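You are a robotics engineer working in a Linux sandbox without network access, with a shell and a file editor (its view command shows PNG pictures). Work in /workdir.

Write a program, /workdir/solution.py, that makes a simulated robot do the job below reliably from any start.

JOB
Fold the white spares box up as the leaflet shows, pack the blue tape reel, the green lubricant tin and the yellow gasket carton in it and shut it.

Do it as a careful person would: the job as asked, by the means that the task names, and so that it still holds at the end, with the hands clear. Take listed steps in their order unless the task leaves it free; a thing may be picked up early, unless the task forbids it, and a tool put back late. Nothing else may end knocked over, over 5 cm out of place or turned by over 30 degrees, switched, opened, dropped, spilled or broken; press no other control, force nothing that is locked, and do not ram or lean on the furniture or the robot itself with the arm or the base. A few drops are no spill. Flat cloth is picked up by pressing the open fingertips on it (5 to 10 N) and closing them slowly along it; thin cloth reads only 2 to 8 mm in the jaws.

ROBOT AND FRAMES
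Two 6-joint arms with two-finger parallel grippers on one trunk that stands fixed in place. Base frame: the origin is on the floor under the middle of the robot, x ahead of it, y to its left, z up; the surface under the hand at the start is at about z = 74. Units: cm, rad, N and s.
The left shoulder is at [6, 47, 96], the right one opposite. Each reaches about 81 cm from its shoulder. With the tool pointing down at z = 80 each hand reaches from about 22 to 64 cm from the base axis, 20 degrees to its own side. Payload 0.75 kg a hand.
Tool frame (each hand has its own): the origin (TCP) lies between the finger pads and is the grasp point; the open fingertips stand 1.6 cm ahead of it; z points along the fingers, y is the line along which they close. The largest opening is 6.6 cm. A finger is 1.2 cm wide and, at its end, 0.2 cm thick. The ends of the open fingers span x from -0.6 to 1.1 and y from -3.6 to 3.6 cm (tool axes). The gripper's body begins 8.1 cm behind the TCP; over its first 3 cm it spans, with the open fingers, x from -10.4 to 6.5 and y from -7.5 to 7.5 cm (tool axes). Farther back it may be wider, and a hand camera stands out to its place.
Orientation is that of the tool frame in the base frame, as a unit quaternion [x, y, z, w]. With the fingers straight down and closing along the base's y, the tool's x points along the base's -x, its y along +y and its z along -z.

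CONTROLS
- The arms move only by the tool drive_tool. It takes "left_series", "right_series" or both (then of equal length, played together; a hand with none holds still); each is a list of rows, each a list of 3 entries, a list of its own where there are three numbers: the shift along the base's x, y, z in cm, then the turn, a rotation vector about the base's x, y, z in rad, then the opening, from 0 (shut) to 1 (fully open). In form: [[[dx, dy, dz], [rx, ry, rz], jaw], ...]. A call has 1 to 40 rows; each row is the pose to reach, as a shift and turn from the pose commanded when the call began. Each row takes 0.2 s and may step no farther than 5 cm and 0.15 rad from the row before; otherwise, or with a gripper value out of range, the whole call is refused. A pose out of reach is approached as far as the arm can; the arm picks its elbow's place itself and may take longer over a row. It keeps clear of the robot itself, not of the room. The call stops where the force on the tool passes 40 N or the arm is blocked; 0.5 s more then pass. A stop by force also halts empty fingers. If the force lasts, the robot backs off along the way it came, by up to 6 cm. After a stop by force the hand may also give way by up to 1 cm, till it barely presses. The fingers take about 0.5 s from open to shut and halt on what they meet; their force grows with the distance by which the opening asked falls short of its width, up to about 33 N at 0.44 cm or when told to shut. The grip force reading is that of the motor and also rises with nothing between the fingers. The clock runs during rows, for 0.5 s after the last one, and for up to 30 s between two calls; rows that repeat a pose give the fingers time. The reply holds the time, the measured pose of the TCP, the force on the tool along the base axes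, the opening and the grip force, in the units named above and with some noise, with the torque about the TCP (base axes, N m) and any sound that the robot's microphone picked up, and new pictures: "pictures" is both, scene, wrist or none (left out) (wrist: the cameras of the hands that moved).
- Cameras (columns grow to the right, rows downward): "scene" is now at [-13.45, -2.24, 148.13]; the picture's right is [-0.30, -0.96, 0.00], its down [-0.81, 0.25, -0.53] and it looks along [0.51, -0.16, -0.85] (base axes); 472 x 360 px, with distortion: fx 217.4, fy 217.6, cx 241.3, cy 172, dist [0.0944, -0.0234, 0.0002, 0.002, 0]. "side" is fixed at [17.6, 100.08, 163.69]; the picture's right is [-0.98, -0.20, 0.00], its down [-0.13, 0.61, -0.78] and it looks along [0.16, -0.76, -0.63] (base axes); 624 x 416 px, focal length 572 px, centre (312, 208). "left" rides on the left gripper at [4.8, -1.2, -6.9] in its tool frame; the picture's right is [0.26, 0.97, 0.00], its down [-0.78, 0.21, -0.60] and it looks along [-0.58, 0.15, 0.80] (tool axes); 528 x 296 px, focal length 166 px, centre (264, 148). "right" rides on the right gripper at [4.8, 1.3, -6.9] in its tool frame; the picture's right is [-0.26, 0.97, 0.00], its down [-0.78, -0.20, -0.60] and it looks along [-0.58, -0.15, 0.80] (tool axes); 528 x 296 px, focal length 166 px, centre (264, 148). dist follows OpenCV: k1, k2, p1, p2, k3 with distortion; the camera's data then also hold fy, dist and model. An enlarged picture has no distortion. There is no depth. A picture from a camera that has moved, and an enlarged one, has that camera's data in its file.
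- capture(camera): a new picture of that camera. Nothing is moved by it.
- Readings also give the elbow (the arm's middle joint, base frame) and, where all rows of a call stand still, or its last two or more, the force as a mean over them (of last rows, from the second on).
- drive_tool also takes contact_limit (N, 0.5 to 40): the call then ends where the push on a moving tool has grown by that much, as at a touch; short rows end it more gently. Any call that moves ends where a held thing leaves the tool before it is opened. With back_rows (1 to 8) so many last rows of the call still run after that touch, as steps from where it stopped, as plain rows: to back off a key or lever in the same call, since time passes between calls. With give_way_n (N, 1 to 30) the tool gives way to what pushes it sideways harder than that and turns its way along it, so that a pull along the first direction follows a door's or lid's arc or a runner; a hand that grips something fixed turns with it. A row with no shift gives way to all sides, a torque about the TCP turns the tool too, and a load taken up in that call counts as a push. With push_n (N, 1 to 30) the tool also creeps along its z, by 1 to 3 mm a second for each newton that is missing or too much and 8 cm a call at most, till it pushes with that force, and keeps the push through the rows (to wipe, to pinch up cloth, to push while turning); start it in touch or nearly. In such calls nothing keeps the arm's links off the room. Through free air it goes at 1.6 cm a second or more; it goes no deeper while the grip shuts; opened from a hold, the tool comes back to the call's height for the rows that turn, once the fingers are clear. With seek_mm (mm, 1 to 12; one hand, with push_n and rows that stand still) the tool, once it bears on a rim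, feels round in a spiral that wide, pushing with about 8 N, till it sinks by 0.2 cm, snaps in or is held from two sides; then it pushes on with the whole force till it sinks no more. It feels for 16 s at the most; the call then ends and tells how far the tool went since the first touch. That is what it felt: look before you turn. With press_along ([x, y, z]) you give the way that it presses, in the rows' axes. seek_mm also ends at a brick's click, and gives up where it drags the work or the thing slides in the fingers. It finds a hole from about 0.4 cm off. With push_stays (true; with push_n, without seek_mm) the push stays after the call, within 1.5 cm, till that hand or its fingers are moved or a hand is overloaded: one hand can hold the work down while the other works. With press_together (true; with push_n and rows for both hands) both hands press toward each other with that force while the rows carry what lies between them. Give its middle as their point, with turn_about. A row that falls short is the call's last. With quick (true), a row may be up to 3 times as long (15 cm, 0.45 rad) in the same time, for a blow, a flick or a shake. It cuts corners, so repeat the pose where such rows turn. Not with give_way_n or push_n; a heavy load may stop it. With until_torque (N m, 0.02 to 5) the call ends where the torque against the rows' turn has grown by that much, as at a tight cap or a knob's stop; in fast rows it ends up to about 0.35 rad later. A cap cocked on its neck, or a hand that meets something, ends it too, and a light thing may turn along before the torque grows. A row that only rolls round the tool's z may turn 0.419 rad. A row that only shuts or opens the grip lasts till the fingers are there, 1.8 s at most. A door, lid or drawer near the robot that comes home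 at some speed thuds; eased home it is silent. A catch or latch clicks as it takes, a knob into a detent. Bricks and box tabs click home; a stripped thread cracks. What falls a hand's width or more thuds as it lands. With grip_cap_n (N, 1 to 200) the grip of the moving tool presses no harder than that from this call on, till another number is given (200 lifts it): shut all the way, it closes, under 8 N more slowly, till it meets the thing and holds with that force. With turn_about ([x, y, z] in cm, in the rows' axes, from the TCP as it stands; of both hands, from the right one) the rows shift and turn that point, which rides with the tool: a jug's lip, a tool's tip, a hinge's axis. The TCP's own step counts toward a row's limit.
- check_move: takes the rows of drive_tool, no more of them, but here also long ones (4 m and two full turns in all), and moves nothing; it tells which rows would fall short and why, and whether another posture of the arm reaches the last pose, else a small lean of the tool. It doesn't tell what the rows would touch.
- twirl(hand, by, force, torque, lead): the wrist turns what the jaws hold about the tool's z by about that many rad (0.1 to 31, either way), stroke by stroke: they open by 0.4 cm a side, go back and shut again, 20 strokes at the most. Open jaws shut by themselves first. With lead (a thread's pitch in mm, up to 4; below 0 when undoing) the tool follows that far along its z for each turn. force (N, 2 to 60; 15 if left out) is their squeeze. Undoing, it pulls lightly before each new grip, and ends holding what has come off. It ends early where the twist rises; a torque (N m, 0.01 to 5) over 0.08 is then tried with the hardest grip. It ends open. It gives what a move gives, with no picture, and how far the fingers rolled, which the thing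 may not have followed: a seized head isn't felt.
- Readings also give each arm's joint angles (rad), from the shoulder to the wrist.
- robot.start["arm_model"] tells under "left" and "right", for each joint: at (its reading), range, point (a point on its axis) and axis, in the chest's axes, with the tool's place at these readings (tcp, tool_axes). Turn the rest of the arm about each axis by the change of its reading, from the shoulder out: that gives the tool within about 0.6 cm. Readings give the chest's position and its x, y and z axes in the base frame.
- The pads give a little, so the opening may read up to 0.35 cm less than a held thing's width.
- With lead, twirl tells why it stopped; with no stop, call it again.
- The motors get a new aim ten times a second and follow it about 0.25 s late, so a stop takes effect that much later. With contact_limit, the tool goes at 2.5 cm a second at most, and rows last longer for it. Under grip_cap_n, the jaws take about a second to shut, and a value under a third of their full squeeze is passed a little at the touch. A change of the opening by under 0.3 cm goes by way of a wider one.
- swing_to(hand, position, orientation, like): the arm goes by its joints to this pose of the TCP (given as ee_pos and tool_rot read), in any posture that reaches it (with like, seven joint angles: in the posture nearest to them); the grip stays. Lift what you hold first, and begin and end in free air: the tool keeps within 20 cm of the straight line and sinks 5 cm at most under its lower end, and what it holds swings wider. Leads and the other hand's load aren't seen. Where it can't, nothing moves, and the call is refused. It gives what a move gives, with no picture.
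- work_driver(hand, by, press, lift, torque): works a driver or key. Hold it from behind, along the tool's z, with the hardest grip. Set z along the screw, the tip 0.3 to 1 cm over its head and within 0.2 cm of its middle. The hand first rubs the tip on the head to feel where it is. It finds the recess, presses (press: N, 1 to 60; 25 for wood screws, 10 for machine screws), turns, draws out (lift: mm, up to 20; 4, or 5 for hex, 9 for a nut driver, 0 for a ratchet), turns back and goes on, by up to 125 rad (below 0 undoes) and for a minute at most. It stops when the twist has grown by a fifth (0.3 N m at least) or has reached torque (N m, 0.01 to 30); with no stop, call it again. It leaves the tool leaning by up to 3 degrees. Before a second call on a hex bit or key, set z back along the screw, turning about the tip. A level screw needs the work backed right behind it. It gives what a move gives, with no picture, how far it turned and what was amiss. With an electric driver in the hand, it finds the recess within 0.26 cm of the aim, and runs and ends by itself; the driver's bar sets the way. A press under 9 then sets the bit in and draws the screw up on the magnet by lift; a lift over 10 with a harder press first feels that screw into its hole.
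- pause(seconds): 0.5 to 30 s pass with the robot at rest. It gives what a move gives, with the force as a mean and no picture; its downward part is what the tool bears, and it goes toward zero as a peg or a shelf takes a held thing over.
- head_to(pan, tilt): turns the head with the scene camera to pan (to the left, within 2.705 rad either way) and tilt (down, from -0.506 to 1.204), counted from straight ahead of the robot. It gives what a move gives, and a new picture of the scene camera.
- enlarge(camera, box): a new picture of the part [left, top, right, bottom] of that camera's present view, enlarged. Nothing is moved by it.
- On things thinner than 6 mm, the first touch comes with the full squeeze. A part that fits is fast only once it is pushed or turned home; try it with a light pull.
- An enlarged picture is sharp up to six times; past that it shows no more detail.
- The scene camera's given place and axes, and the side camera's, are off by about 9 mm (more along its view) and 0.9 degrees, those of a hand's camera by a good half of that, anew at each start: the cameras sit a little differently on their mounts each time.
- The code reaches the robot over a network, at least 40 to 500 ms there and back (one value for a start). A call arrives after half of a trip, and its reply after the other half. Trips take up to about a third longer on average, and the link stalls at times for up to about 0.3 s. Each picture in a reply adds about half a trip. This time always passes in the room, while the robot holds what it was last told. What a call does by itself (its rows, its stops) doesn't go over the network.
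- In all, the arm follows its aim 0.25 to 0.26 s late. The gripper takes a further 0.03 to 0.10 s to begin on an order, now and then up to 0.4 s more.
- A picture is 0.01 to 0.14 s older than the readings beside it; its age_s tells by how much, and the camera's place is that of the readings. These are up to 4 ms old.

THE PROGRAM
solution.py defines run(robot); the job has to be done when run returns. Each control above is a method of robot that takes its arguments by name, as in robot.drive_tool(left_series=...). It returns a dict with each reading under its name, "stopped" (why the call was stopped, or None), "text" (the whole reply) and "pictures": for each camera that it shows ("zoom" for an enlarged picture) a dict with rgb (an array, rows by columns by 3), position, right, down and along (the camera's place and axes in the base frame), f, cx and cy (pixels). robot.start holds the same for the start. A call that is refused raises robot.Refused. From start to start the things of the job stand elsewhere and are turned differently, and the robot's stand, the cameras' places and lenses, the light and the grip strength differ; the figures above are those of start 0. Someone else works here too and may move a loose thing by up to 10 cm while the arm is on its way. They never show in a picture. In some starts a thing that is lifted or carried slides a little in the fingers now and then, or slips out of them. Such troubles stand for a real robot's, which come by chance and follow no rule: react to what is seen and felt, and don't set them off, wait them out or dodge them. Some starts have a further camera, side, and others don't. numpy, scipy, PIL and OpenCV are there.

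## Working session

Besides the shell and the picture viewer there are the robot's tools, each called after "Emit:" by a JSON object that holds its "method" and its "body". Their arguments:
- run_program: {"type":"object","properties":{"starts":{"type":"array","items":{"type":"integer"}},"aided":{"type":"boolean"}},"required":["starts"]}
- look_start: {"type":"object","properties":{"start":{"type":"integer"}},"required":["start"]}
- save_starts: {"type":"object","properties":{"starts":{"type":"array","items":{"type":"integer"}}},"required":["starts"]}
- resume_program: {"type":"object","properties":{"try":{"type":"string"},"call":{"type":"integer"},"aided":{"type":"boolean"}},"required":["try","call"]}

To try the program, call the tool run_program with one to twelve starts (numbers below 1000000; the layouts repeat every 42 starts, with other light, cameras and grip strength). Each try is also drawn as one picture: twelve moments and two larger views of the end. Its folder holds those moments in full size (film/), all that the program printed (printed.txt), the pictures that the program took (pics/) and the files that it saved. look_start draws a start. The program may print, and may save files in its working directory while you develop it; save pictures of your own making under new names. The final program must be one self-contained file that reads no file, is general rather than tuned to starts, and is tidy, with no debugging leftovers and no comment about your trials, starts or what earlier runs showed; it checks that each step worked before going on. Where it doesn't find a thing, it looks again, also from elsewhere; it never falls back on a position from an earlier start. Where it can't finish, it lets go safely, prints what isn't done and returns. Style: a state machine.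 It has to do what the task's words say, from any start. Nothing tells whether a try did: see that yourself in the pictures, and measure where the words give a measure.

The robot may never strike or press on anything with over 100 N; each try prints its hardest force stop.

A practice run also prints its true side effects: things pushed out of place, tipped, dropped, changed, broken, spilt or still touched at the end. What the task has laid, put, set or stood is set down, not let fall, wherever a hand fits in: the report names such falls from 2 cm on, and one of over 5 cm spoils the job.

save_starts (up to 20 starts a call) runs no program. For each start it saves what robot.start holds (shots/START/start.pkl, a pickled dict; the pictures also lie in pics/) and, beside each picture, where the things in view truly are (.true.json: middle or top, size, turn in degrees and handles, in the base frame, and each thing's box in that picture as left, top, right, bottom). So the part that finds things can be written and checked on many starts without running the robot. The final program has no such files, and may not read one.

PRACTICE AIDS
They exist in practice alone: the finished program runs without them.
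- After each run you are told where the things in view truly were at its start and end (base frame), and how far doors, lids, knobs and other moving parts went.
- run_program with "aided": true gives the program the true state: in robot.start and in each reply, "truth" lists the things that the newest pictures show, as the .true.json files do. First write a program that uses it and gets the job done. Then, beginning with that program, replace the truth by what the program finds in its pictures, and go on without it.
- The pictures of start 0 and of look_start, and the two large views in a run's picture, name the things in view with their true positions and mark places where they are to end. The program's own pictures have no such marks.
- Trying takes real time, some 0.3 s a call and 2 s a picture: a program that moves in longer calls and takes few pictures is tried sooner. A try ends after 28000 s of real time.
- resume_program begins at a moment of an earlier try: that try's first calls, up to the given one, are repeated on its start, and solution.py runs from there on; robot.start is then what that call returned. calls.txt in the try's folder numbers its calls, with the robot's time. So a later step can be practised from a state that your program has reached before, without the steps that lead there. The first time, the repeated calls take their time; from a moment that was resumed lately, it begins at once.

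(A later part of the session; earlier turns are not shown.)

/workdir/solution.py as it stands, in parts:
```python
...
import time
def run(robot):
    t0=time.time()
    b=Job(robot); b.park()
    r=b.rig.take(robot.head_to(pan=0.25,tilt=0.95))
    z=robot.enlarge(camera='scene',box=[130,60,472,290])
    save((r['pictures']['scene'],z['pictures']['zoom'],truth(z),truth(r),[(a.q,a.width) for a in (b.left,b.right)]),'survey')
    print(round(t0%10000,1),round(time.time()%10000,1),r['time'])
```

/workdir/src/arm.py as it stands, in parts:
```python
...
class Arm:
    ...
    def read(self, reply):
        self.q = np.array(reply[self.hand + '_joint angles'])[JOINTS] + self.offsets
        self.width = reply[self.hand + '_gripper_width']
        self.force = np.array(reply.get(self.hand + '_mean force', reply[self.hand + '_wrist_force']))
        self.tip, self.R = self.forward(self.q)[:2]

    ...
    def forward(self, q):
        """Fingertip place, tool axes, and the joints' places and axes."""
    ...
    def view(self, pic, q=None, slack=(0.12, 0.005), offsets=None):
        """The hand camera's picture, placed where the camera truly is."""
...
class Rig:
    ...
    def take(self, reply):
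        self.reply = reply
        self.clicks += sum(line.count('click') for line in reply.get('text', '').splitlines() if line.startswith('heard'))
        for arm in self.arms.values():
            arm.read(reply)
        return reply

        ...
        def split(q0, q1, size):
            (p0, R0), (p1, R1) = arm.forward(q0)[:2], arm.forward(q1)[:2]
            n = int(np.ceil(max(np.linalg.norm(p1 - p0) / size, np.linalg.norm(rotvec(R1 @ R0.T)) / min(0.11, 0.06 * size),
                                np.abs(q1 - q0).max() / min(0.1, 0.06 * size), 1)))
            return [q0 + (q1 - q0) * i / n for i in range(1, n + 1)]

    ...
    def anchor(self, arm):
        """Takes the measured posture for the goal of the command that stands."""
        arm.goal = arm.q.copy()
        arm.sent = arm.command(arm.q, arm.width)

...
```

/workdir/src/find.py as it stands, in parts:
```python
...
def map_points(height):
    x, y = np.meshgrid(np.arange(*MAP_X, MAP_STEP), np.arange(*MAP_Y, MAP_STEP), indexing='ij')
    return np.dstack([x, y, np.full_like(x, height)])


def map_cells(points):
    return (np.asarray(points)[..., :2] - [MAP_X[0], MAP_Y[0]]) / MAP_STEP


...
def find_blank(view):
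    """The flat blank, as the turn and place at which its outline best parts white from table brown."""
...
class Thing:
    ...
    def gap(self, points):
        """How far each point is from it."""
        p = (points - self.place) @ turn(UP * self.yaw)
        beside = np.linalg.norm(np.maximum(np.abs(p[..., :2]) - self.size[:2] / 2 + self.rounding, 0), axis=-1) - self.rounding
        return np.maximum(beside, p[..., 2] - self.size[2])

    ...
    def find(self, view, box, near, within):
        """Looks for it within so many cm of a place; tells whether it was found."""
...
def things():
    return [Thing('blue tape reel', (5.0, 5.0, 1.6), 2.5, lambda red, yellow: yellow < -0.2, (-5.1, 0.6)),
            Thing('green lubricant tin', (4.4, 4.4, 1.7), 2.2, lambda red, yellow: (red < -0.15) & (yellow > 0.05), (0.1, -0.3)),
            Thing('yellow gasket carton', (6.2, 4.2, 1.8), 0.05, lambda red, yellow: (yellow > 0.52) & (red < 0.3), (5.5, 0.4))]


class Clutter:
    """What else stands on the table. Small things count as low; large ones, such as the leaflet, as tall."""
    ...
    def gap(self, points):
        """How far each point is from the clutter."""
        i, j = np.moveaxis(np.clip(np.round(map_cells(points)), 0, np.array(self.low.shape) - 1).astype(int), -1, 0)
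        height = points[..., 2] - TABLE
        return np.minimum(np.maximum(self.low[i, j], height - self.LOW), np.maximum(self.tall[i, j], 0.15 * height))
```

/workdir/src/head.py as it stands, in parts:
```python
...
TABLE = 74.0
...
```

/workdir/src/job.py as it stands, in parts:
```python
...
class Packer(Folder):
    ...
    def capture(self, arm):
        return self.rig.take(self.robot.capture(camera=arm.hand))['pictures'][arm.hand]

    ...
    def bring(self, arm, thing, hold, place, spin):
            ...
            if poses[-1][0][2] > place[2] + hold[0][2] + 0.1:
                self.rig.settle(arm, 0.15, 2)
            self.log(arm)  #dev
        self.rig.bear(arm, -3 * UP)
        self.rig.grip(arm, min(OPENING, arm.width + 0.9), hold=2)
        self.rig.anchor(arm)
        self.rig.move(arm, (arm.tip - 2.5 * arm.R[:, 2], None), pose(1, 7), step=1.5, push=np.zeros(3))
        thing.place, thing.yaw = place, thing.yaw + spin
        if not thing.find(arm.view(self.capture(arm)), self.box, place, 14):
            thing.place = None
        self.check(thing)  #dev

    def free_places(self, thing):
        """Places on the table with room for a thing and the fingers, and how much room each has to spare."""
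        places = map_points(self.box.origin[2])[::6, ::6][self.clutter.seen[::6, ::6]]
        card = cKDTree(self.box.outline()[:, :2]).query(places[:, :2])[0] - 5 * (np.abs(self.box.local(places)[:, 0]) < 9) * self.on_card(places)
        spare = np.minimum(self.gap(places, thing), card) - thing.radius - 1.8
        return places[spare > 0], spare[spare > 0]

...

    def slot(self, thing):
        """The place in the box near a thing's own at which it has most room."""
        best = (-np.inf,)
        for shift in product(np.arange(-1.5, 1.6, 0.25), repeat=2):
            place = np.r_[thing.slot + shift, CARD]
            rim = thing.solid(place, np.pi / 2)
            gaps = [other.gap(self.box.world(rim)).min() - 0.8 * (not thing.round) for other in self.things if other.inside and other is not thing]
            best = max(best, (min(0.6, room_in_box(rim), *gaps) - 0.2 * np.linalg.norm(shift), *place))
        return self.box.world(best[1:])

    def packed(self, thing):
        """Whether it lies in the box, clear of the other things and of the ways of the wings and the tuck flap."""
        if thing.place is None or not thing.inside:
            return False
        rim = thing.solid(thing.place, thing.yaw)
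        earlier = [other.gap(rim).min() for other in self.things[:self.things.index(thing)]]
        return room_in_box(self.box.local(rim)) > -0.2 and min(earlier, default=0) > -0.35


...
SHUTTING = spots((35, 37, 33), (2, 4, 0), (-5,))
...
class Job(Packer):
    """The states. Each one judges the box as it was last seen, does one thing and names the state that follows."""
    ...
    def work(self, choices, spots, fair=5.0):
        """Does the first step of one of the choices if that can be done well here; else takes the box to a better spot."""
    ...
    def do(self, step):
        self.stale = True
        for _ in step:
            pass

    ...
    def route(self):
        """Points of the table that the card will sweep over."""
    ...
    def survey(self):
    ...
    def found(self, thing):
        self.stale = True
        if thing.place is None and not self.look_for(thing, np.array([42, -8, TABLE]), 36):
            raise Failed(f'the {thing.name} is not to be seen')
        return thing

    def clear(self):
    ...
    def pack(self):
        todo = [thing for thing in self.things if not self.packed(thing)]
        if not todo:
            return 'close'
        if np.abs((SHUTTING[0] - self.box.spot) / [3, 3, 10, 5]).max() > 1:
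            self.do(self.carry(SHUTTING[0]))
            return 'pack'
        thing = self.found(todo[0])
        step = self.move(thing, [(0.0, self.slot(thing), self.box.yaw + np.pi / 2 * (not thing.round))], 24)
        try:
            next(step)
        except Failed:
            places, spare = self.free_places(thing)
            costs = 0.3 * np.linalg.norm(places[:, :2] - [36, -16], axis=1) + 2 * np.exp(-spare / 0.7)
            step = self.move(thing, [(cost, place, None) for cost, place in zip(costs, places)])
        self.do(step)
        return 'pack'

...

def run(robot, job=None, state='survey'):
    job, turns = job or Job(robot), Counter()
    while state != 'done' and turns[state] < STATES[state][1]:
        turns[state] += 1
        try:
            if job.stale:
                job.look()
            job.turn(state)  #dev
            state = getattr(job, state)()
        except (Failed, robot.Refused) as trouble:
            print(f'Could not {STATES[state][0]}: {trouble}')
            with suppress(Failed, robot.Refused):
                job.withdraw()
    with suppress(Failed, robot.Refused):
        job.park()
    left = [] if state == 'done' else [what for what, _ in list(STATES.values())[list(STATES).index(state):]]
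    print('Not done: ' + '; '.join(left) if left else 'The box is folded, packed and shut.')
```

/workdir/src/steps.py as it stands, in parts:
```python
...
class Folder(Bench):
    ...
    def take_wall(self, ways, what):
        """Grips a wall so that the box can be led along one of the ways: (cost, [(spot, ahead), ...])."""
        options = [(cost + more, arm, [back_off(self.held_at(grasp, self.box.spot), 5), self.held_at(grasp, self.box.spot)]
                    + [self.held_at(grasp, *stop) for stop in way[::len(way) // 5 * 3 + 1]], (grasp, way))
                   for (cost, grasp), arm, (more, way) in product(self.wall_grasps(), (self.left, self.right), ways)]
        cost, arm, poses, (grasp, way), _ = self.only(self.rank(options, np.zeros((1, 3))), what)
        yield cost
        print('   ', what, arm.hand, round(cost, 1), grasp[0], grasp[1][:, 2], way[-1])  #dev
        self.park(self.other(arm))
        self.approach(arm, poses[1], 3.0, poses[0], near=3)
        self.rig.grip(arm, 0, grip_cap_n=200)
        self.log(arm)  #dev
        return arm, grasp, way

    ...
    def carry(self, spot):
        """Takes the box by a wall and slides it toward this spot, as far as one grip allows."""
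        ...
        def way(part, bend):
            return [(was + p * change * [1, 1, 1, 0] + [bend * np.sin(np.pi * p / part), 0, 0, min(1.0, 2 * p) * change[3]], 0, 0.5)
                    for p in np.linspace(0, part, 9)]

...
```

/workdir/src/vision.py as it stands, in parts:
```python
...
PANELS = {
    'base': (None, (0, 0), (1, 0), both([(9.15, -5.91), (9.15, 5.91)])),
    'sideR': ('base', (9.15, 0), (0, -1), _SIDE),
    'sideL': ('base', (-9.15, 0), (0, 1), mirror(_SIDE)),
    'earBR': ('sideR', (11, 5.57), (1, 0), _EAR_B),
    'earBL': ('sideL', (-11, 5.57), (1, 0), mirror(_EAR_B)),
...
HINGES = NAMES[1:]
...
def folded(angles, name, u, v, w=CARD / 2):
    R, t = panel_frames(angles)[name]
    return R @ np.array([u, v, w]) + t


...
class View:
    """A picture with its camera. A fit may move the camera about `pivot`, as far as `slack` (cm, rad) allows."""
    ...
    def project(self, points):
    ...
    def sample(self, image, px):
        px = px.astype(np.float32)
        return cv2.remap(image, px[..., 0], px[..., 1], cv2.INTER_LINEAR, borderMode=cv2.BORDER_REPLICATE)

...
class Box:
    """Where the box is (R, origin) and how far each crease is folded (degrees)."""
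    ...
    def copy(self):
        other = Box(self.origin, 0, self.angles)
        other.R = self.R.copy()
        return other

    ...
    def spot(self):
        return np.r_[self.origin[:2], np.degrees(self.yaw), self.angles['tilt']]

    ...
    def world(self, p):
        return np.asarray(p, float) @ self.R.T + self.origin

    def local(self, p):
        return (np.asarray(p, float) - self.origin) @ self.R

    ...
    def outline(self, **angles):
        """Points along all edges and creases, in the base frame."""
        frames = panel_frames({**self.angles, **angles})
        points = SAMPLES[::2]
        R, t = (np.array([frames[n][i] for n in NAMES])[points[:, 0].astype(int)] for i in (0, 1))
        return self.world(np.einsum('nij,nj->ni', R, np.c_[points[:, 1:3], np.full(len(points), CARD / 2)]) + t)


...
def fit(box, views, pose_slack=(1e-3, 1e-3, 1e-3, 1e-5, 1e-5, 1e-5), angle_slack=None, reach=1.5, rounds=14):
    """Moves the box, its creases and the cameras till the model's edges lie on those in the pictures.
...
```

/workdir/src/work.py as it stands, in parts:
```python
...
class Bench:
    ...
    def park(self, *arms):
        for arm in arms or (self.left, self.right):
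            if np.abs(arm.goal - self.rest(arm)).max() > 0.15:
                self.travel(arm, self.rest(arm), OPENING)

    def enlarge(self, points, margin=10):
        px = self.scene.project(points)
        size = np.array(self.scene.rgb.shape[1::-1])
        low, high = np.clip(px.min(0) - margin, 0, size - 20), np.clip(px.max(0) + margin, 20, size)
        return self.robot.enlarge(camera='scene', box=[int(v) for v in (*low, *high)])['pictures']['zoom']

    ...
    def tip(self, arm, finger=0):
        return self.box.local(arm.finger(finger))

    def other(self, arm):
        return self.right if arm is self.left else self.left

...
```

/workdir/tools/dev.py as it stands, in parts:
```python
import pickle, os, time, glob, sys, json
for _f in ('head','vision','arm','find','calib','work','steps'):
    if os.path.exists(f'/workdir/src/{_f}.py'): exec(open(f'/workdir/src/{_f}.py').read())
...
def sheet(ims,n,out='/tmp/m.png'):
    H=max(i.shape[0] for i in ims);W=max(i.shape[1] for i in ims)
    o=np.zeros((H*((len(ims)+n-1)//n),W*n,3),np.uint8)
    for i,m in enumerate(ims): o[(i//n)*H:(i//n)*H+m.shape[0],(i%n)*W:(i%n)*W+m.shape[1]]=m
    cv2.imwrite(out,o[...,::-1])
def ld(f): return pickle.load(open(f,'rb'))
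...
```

```bash
cd /workdir; python3 - <<'E'
s=open('/workdir/src/steps.py').read()
s=s.replace("for stop in way[::len(way) // 5 * 3 + 1]]","for stop in way]").replace("for p in np.linspace(0, part, 9)]","for p in np.linspace(0, part, 5)]")
open('/workdir/src/steps.py','w').write(s)
s=open('/workdir/src/job.py').read()
a=s.index("        card = cKDTree(self.box.outline()"); b=s.index("    def slot(")
s=s[:a]+'''        hull = cv2.convexHull(self.box.outline()[:, :2].astype(np.float32))
        card = [-cv2.pointPolygonTest(hull, (x, y), True) for x, y, _ in places]
        spare = np.minimum(self.gap(places, thing), card) - thing.radius - 1.8
        return places[spare > 0], spare[spare > 0]

'''+s[b:]
s=s.replace('''        self.stale = True
        if thing.place is None and not''','''        if thing.place is None and not''')
s=s.replace('''        if not thing.find(arm.view(self.capture(arm)), self.box, place, 14):
            thing.place = None
        self.check(thing)  #dev
''','''        view = arm.view(self.capture(arm))
        if not thing.find(view, self.box, place, 14):
            thing.place = None
        self.check(thing)  #dev
''').replace("        view = arm.view(self.capture(arm))\n        if not thing.find(view, self.box, place, 14):","        if not thing.find(arm.view(self.capture(arm)), self.box, place, 14):")
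s=s.replace('''        todo = [thing for thing in self.things if not self.packed(thing)]
        if not todo:
            return 'close'
        if np.abs((SHUTTING[0] - self.box.spot) / [3, 3, 10, 5]).max() > 1:
            self.do(self.carry(SHUTTING[0]))
            return 'pack'
        thing = self.found(todo[0])
''','''        if np.abs((SHUTTING[0] - self.box.spot) / [3, 3, 10, 5]).max() > 1:
            self.do(self.carry(SHUTTING[0]))
            for thing in self.things:
                thing.place = None if thing.inside else thing.place
            return 'pack'
        thing = next((thing for thing in self.things if not self.packed(self.found(thing))), None)
        if thing is None:
            return 'close'
''')
s=s.replace("if thing.place is None or not thing.inside:\n            return False","if not thing.inside:\n            return False")
s=s.replace("for other in self.things if other.inside and other is not thing]","for other in self.things\n                    if other.inside and other.place is not None and other is not thing]")
s=s.replace('''def run(robot, job=None, state='survey'):
    job, turns = job or Job(robot), Counter()
''','''def run(robot):
    job, state = begin(robot)  #dev
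    job, state = Job(robot), 'survey'  #final
    turns = Counter()
''')
s=s.replace("    print('Not done: '","    job.finish(state, turns)  #dev\n    print('Not done: '")
open('/workdir/src/job.py','w').write(s)
E
cat > build.sh <<'E'
#!/bin/bash
# build.sh            -> final program;  build.sh dev [settings] -> development build
cd /workdir
cat src/head.py src/vision.py src/arm.py src/find.py src/track.py src/calib.py src/work.py src/steps.py src/job.py > /tmp/all.py
if [ -n "$1" ]; then grep -v '#final$' /tmp/all.py > solution.py; cat src/dbg.py >> solution.py; shift; for l in "$@"; do echo "$l" >> solution.py; done
else grep -v '#dev$' /tmp/all.py | sed 's/  #final$//' > solution.py; fi
python3 -c "import ast;ast.parse(open('/workdir/solution.py').read())"
E
touch src/track.py
cat > src/dbg.py <<'E'


import pickle, os, sys, time, builtins, traceback
np.set_printoptions(precision=2,suppress=True,linewidth=200)
RESUME=None; QUIET=True; STOP=None; VISION=False; WRIST=True; SHOW=False
_log=[]
def print(*a,**k):
    if not _log: _log.append(open('log.txt','w'))
    builtins.print(*a,**k,file=_log[0],flush=True)
def save(o,n): pickle.dump(o,open(n+'.pkl','wb'))
def truth(r):
    t=r.get('truth') or []
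    return {x['name']:x for x in (t['things'] if isinstance(t,dict) else t)}
SHORT={'back wall':'back','left back ear':'earBL','right back ear':'earBR','left front ear':'earFL','right front ear':'earFR','left side':'sideL','right side':'sideR','lid':'lid','left lid wing':'wingL','right lid wing':'wingR','front wall':'front','wall top':'top','inner wall':'inner','lid flap':'flap'}
def hinges(T): return {SHORT[n[17:]]:t for n,t in T.items() if 'now' in t and 'spares' in n}
def true_box(T,angles,z):
    t=T['white spares box']; A=dict(angles); H=hinges(T); A.update({k:h['now'] for k,h in H.items()})
    ax=[np.arctan2(x['axis'][1],x['axis'][0])-np.arctan2(*PANELS[k][2][::-1]) for k,x in H.items() if k in('back','front','lid','flap')+(('sideL','sideR') if t['tilt']<10 else ())]
    yaw=np.angle(np.mean(np.exp(1j*np.array(ax)))) if ax else np.radians(t['yaw'])
    A['tilt']=A['back'] if t['tilt']>12 else 0
    b=Box([0,0,z],yaw,A); b.origin[:2]=(t['centre']-b.R@folded(A,'base',0,0))[:2]
    return b
class Dev(Job):
    watch=(); off=None
    def calibrate(s):
        s.cams={k:{a:(b if a!='rgb' else b[...,:0]) for a,b in v.items()} for k,v in s.robot.start['pictures'].items()}; s.shown={}; s.now={}
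        Job.calibrate(s)
        T=s.robot.T
        if T: s.off=(s.box.origin-true_box(T,{},0).origin)*[1,1,0]
        print('box',s.off,s.box.origin,np.degrees(s.box.yaw).round(1),'side' in s.cams)
    def log(s,a,m=''):
        print(m,a.hand[0],*([s.tip(a,-1),s.tip(a,1)] if a.width>0.7 else [s.tip(a)]),'goal',s.box.local(a.forward(a.goal)[0]),'F',(s.box.R.T@a.force).round(0),'w',a.width,'ff',s.rig.reply[a.hand+'_finger_force'])
    def check(s,t):
        x=s.robot.T.get(t.name)
        print('   thing',t.name,t.place,t.misfits,*([] if x is None or t.place is None else ['err',(t.place-x['centre']-s.off)[:2],0 if t.round else round((np.degrees(t.yaw)-x['yaw']+90)%180-90),'local',s.box.local(t.place)]))
    def see(s,at=(0,0,2),rad=16,cam='side'):
        v=View({**s.cams[cam],'rgb':np.zeros(s.cams[cam]['rgb'].shape[:2]+(3,),np.uint8)}) if cam=='side' else s.scene
        P=s.box.world(at); q=v.project(P); w=v.f[0]*rad/((P-v.eye)@v.R[:,2]); H,W=v.rgb.shape[:2]; h=w*H/W
        x=np.clip(q[0],w,W-w); y=np.clip(q[1],h,H-h)
        r=s.robot.enlarge(camera=cam,box=[int(x-w),int(y-h),int(x+w),int(y+h)]); s.tell(truth(r)); return r
    def tell(s,T):
        b=T.get('white spares box'); now={k:h['now'] for k,h in hinges(T).items()}; s.now.update(now)
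        if T: print('   see',s.robot.n,b and (b['centre'],b['yaw'],b['tilt']),' '.join(f'{k} {now[k]:.0f}' for k in HINGES if k in now and (k in s.unsure or abs(now[k]-s.shown.get(k,0))>2.5)))
        s.shown.update({k:v for k,v in now.items() if abs(v-s.shown.get(k,0))>2.5})
    def peek(s,at=(0,0,2),rad=17):
        if not QUIET: s.see(at,rad,'side' if 'side' in s.cams else 'scene')
    def look(s):
        before=(s.box.copy(),dict(s.unsure)); s.park(); s.robot.T={}; n=s.robot.n
        if VISION: Job.look(s)
        else:
            P=s.box.world([[u,v,w] for u in(-17,17) for v in (-18,28) for w in (0,8)]); s.enlarge(P,0)
        if WRIST:
            for a in (s.left,s.right): s.capture(a)
        T=s.robot.T; s.unsure=before[1]; s.tell(T); s.unsure={}; s.stale=False
        tb=true_box(T,{**before[0].angles,**s.now},s.box.origin[2]) if 'white spares box' in T else None
        if tb: tb.origin+=s.off
        pack=lambda b:b and (b.origin,b.yaw,b.angles)
        save(dict(n=n,before=pack(before[0]),unsure=before[1],true=pack(tb),got=pack(s.box),listed=list(hinges(T)),scene=s.cal.scene,arms=[(a.q,a.offsets,a.mount) for a in (s.left,s.right)],T=T),f'look{n:04d}')
        if tb and VISION:
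            e=s.box.spot-tb.spot; e[2]=(e[2]+180)%360-180; bad={k:round(s.box.angles[k]-tb.angles[k]) for k in hinges(T) if abs(s.box.angles[k]-tb.angles[k])>3}
            gross=np.abs(e/[0.8,0.8,4,12]).max()>1 or max(map(abs,bad.values()),default=0)>15
            print('   VISION','GROSS' if gross else 'err',e,bad)
            if gross and VISION=='rescue': s.box=tb
        elif tb: s.box=tb
    def turn(s,state):
        print(f'== {state} call {s.robot.n} t {s.rig.reply["time"]:.0f} real {time.time()-s.robot.t0:.0f} spot',s.box.spot.round(1))
        if s.clutter is not None and not os.path.exists('base.pkl'): save((s.clutter,s.zone,s.scene),'base')
        if s.cal: s.cal.shots=[]
        keep=s.robot,s.clutter,getattr(s,'zone',None),s.scene,s.rig.reply
        s.robot=s.rig.robot=s.clutter=s.zone=s.scene=None; s.rig.reply={k:v for k,v in keep[4].items() if k!='pictures'}
        col=[t.colour for t in s.things]
        for t in s.things: t.colour=None
        save((s,state),f'ck{keep[0].n:04d}')
        for t,c in zip(s.things,col): t.colour=c
        s.robot,s.clutter,s.zone,s.scene,s.rig.reply=keep; s.rig.robot=s.robot
        if STOP and STOP(s,state): s.finish(state,{}); raise Halt()
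    def finish(s,state,turns):
        builtins.print(state,'real',round(time.time()-s.robot.t0),' '.join(f'{k}{v}' for k,v in turns.items()))
class Halt(Exception): pass
class Tap:
    def __init__(s,robot,n=0): s.r=robot; s.n=n; s.start=robot.start; s.Refused=robot.Refused; s.T=truth(robot.start); s.t0=time.time()
    def __getattr__(s,k):
        f=getattr(s.r,k)
        def g(**a):
            s.n+=1; r=f(**a); s.T.update(truth(r))
            for l in r.get('text','').split('\n'):
                if k!='check_move' and any(w in l for w in ('sound','hear','click','thud','short','reach','meet')): print('   SOUND',s.n,l[:200])
            if r.get('stopped'): print('   STOP',s.n,r['stopped'][:110])
            return r
        return g
def register():
    import types
    m=sys.modules['sol']=types.ModuleType('sol')
    for k,v in list(globals().items()):
        if isinstance(v,type) and v.__module__ in (__name__,'sol'): v.__module__='sol'; setattr(m,k,v)
def begin(robot):
    register()
    if RESUME is None: return Dev(Tap(robot)),'survey'
    d,n=RESUME; d='/workdir/runs/'+d
    b,state=pickle.load(open(f'{d}/ck{n:04d}.pkl','rb')); b.clutter,b.zone,b.scene=pickle.load(open(d+'/base.pkl','rb'))
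    for t,f in zip(b.things,things()): t.colour=f.colour
    b.robot=b.rig.robot=Tap(robot,n); b.rig.take(robot.start); b.stale=True
    for a in (b.left,b.right): b.rig.anchor(a)
    return b,state
_run=run
def run(robot):
    try: _run(robot)
    except Halt: pass
    except Exception:
        print(traceback.format_exc()); builtins.print('CRASH',traceback.format_exc()[-300:])
E
sed -i "s/('head','vision','arm','find','calib','work','steps')/('head','vision','arm','find','track','calib','work','steps','job')/" tools/dev.py
cat > tools/feas.py <<'E'
exec(open('/workdir/tools/dev.py').read())
class Fake:
    start=ld('/workdir/shots/31/start.pkl')
P=Job(Fake())
def cost(f,x,y,yaw,**ang):
    P.box=Box([x,y,74.05],np.radians(yaw),ang)
    try: return f'{next(f(P)):4.1f}'
    except Failed: return '   -'
E
cat > /tmp/t.py <<'E'
exec(open('/workdir/tools/feas.py').read())
class Halt(Exception): pass
ims=[]
for n in (8,23,9,27):
    sc,z,T,*_=ld(f'runs/078_start{n}/survey.pkl')
    v=View(z); box,_=find_blank(v); fit(box,[v],(2,2,1e-3,1e-5,1e-5,0.1))
    j=Job(Fake()); j.box=box
    for t in j.things: t.find(v,box,np.array([42,0.]),45)
    j.clutter=Clutter(v,box,j.things); j.zone=j.route()
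    im=v.sample(v.rgb,v.project(map_points(TABLE))).copy()
    for m,col in ((j.clutter.low==0,(255,0,255)),(j.clutter.tall==0,(255,0,0))):
        cs,_=cv2.findContours(m.astype(np.uint8),cv2.RETR_LIST,cv2.CHAIN_APPROX_NONE); cv2.drawContours(im,cs,-1,col,1)
    for p in map_cells(j.zone.data).astype(int)[::3]:
        if 0<=p[0]<300 and 0<=p[1]<440: im[p[0],p[1]]=(0,200,255)
    only=j.only
    def fake(r,what):
        c,arm,poses,(place,spin),_=only(r,what); t=[t for t in j.things if t.name in what][0]
        print(n,what,arm.hand,round(c,1),t.place[:2],place[:2],round(spin,1),'slant',round(np.degrees(np.arccos(-poses[1][1][2,2]))))
        cv2.arrowedLine(im,tuple(map_cells(t.place)[::-1].astype(int)),tuple(map_cells(place)[::-1].astype(int)),(255,255,0),1)
        t.place=place; t.yaw+=spin; raise Halt()
    j.only=fake
    for i in range(8):
        t0=time.time()
        try:
            if j.clear()=='sides': break
        except Halt: print('    ',round(time.time()-t0,1))
        except Failed as e: print(e); break
    ims.append(cv2.resize(im[::-1,::-1],None,fx=1.6,fy=1.6))
sheet(ims,2)
E
./build.sh dev; python3 /tmp/t.py
```

```text
8 move the blue tape reel right 4.3 [23.43 -0.27] [ 51.5 -16.5] -0.6 slant 24
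     1.3
8 move the green lubricant tin right 1.4 [37.21 -2.57] [ 35. -18.] -0.2 slant 0
     0.9
8 move the yellow gasket carton right 2.3 [45.57 -9.77] [ 51.5 -43.5] 0.0 slant 0
     0.8
23 move the green lubricant tin right 2.5 [43.26 -2.97] [ 36.5 -30. ] 0.3 slant 12
     2.8
23 move the blue tape reel left 15.5 [47.56 10.04] [39.5  1.5] -0.2 slant 0
     3.1
23 move the blue tape reel right 3.2 [39.5  1.5] [ 33.5 -39. ] 0.0 slant 12
     2.9
23 move the yellow gasket carton left 16.5 [58.36 13.08] [47. -3.] -1.0 slant 24
     1.9
23 move the yellow gasket carton right 6.3 [47. -3.] [ 60.5 -31.5] 0.2 slant 9
     1.0
9 move the blue tape reel right 2.7 [32.77  1.56] [ 54.5 -34.5] -0.1 slant 0
     1.5
9 move the yellow gasket carton right 5.7 [43.72  1.73] [ 54.5 -43.5] -0.1 slant 24
     0.7
9 move the green lubricant tin left 14.5 [51.93 10.11] [39.5 -4.5] -0.3 slant 12
     4.0
9 move the green lubricant tin right 3.1 [39.5 -4.5] [ 57.5 -27. ] 0.2 slant 0
     1.8
27 move the blue tape reel right 2.1 [32.41 -2.72] [ 29. -18.] -0.1 slant 0
     1.1
27 move the yellow gasket carton right 2.2 [46.92 -9.95] [ 36.5 -43.5] 0.1 slant 0
     0.5
27 move the green lubricant tin right 2.5 [56.17 -9.18] [ 53. -15.] -0.0 slant 24
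     1.0
```

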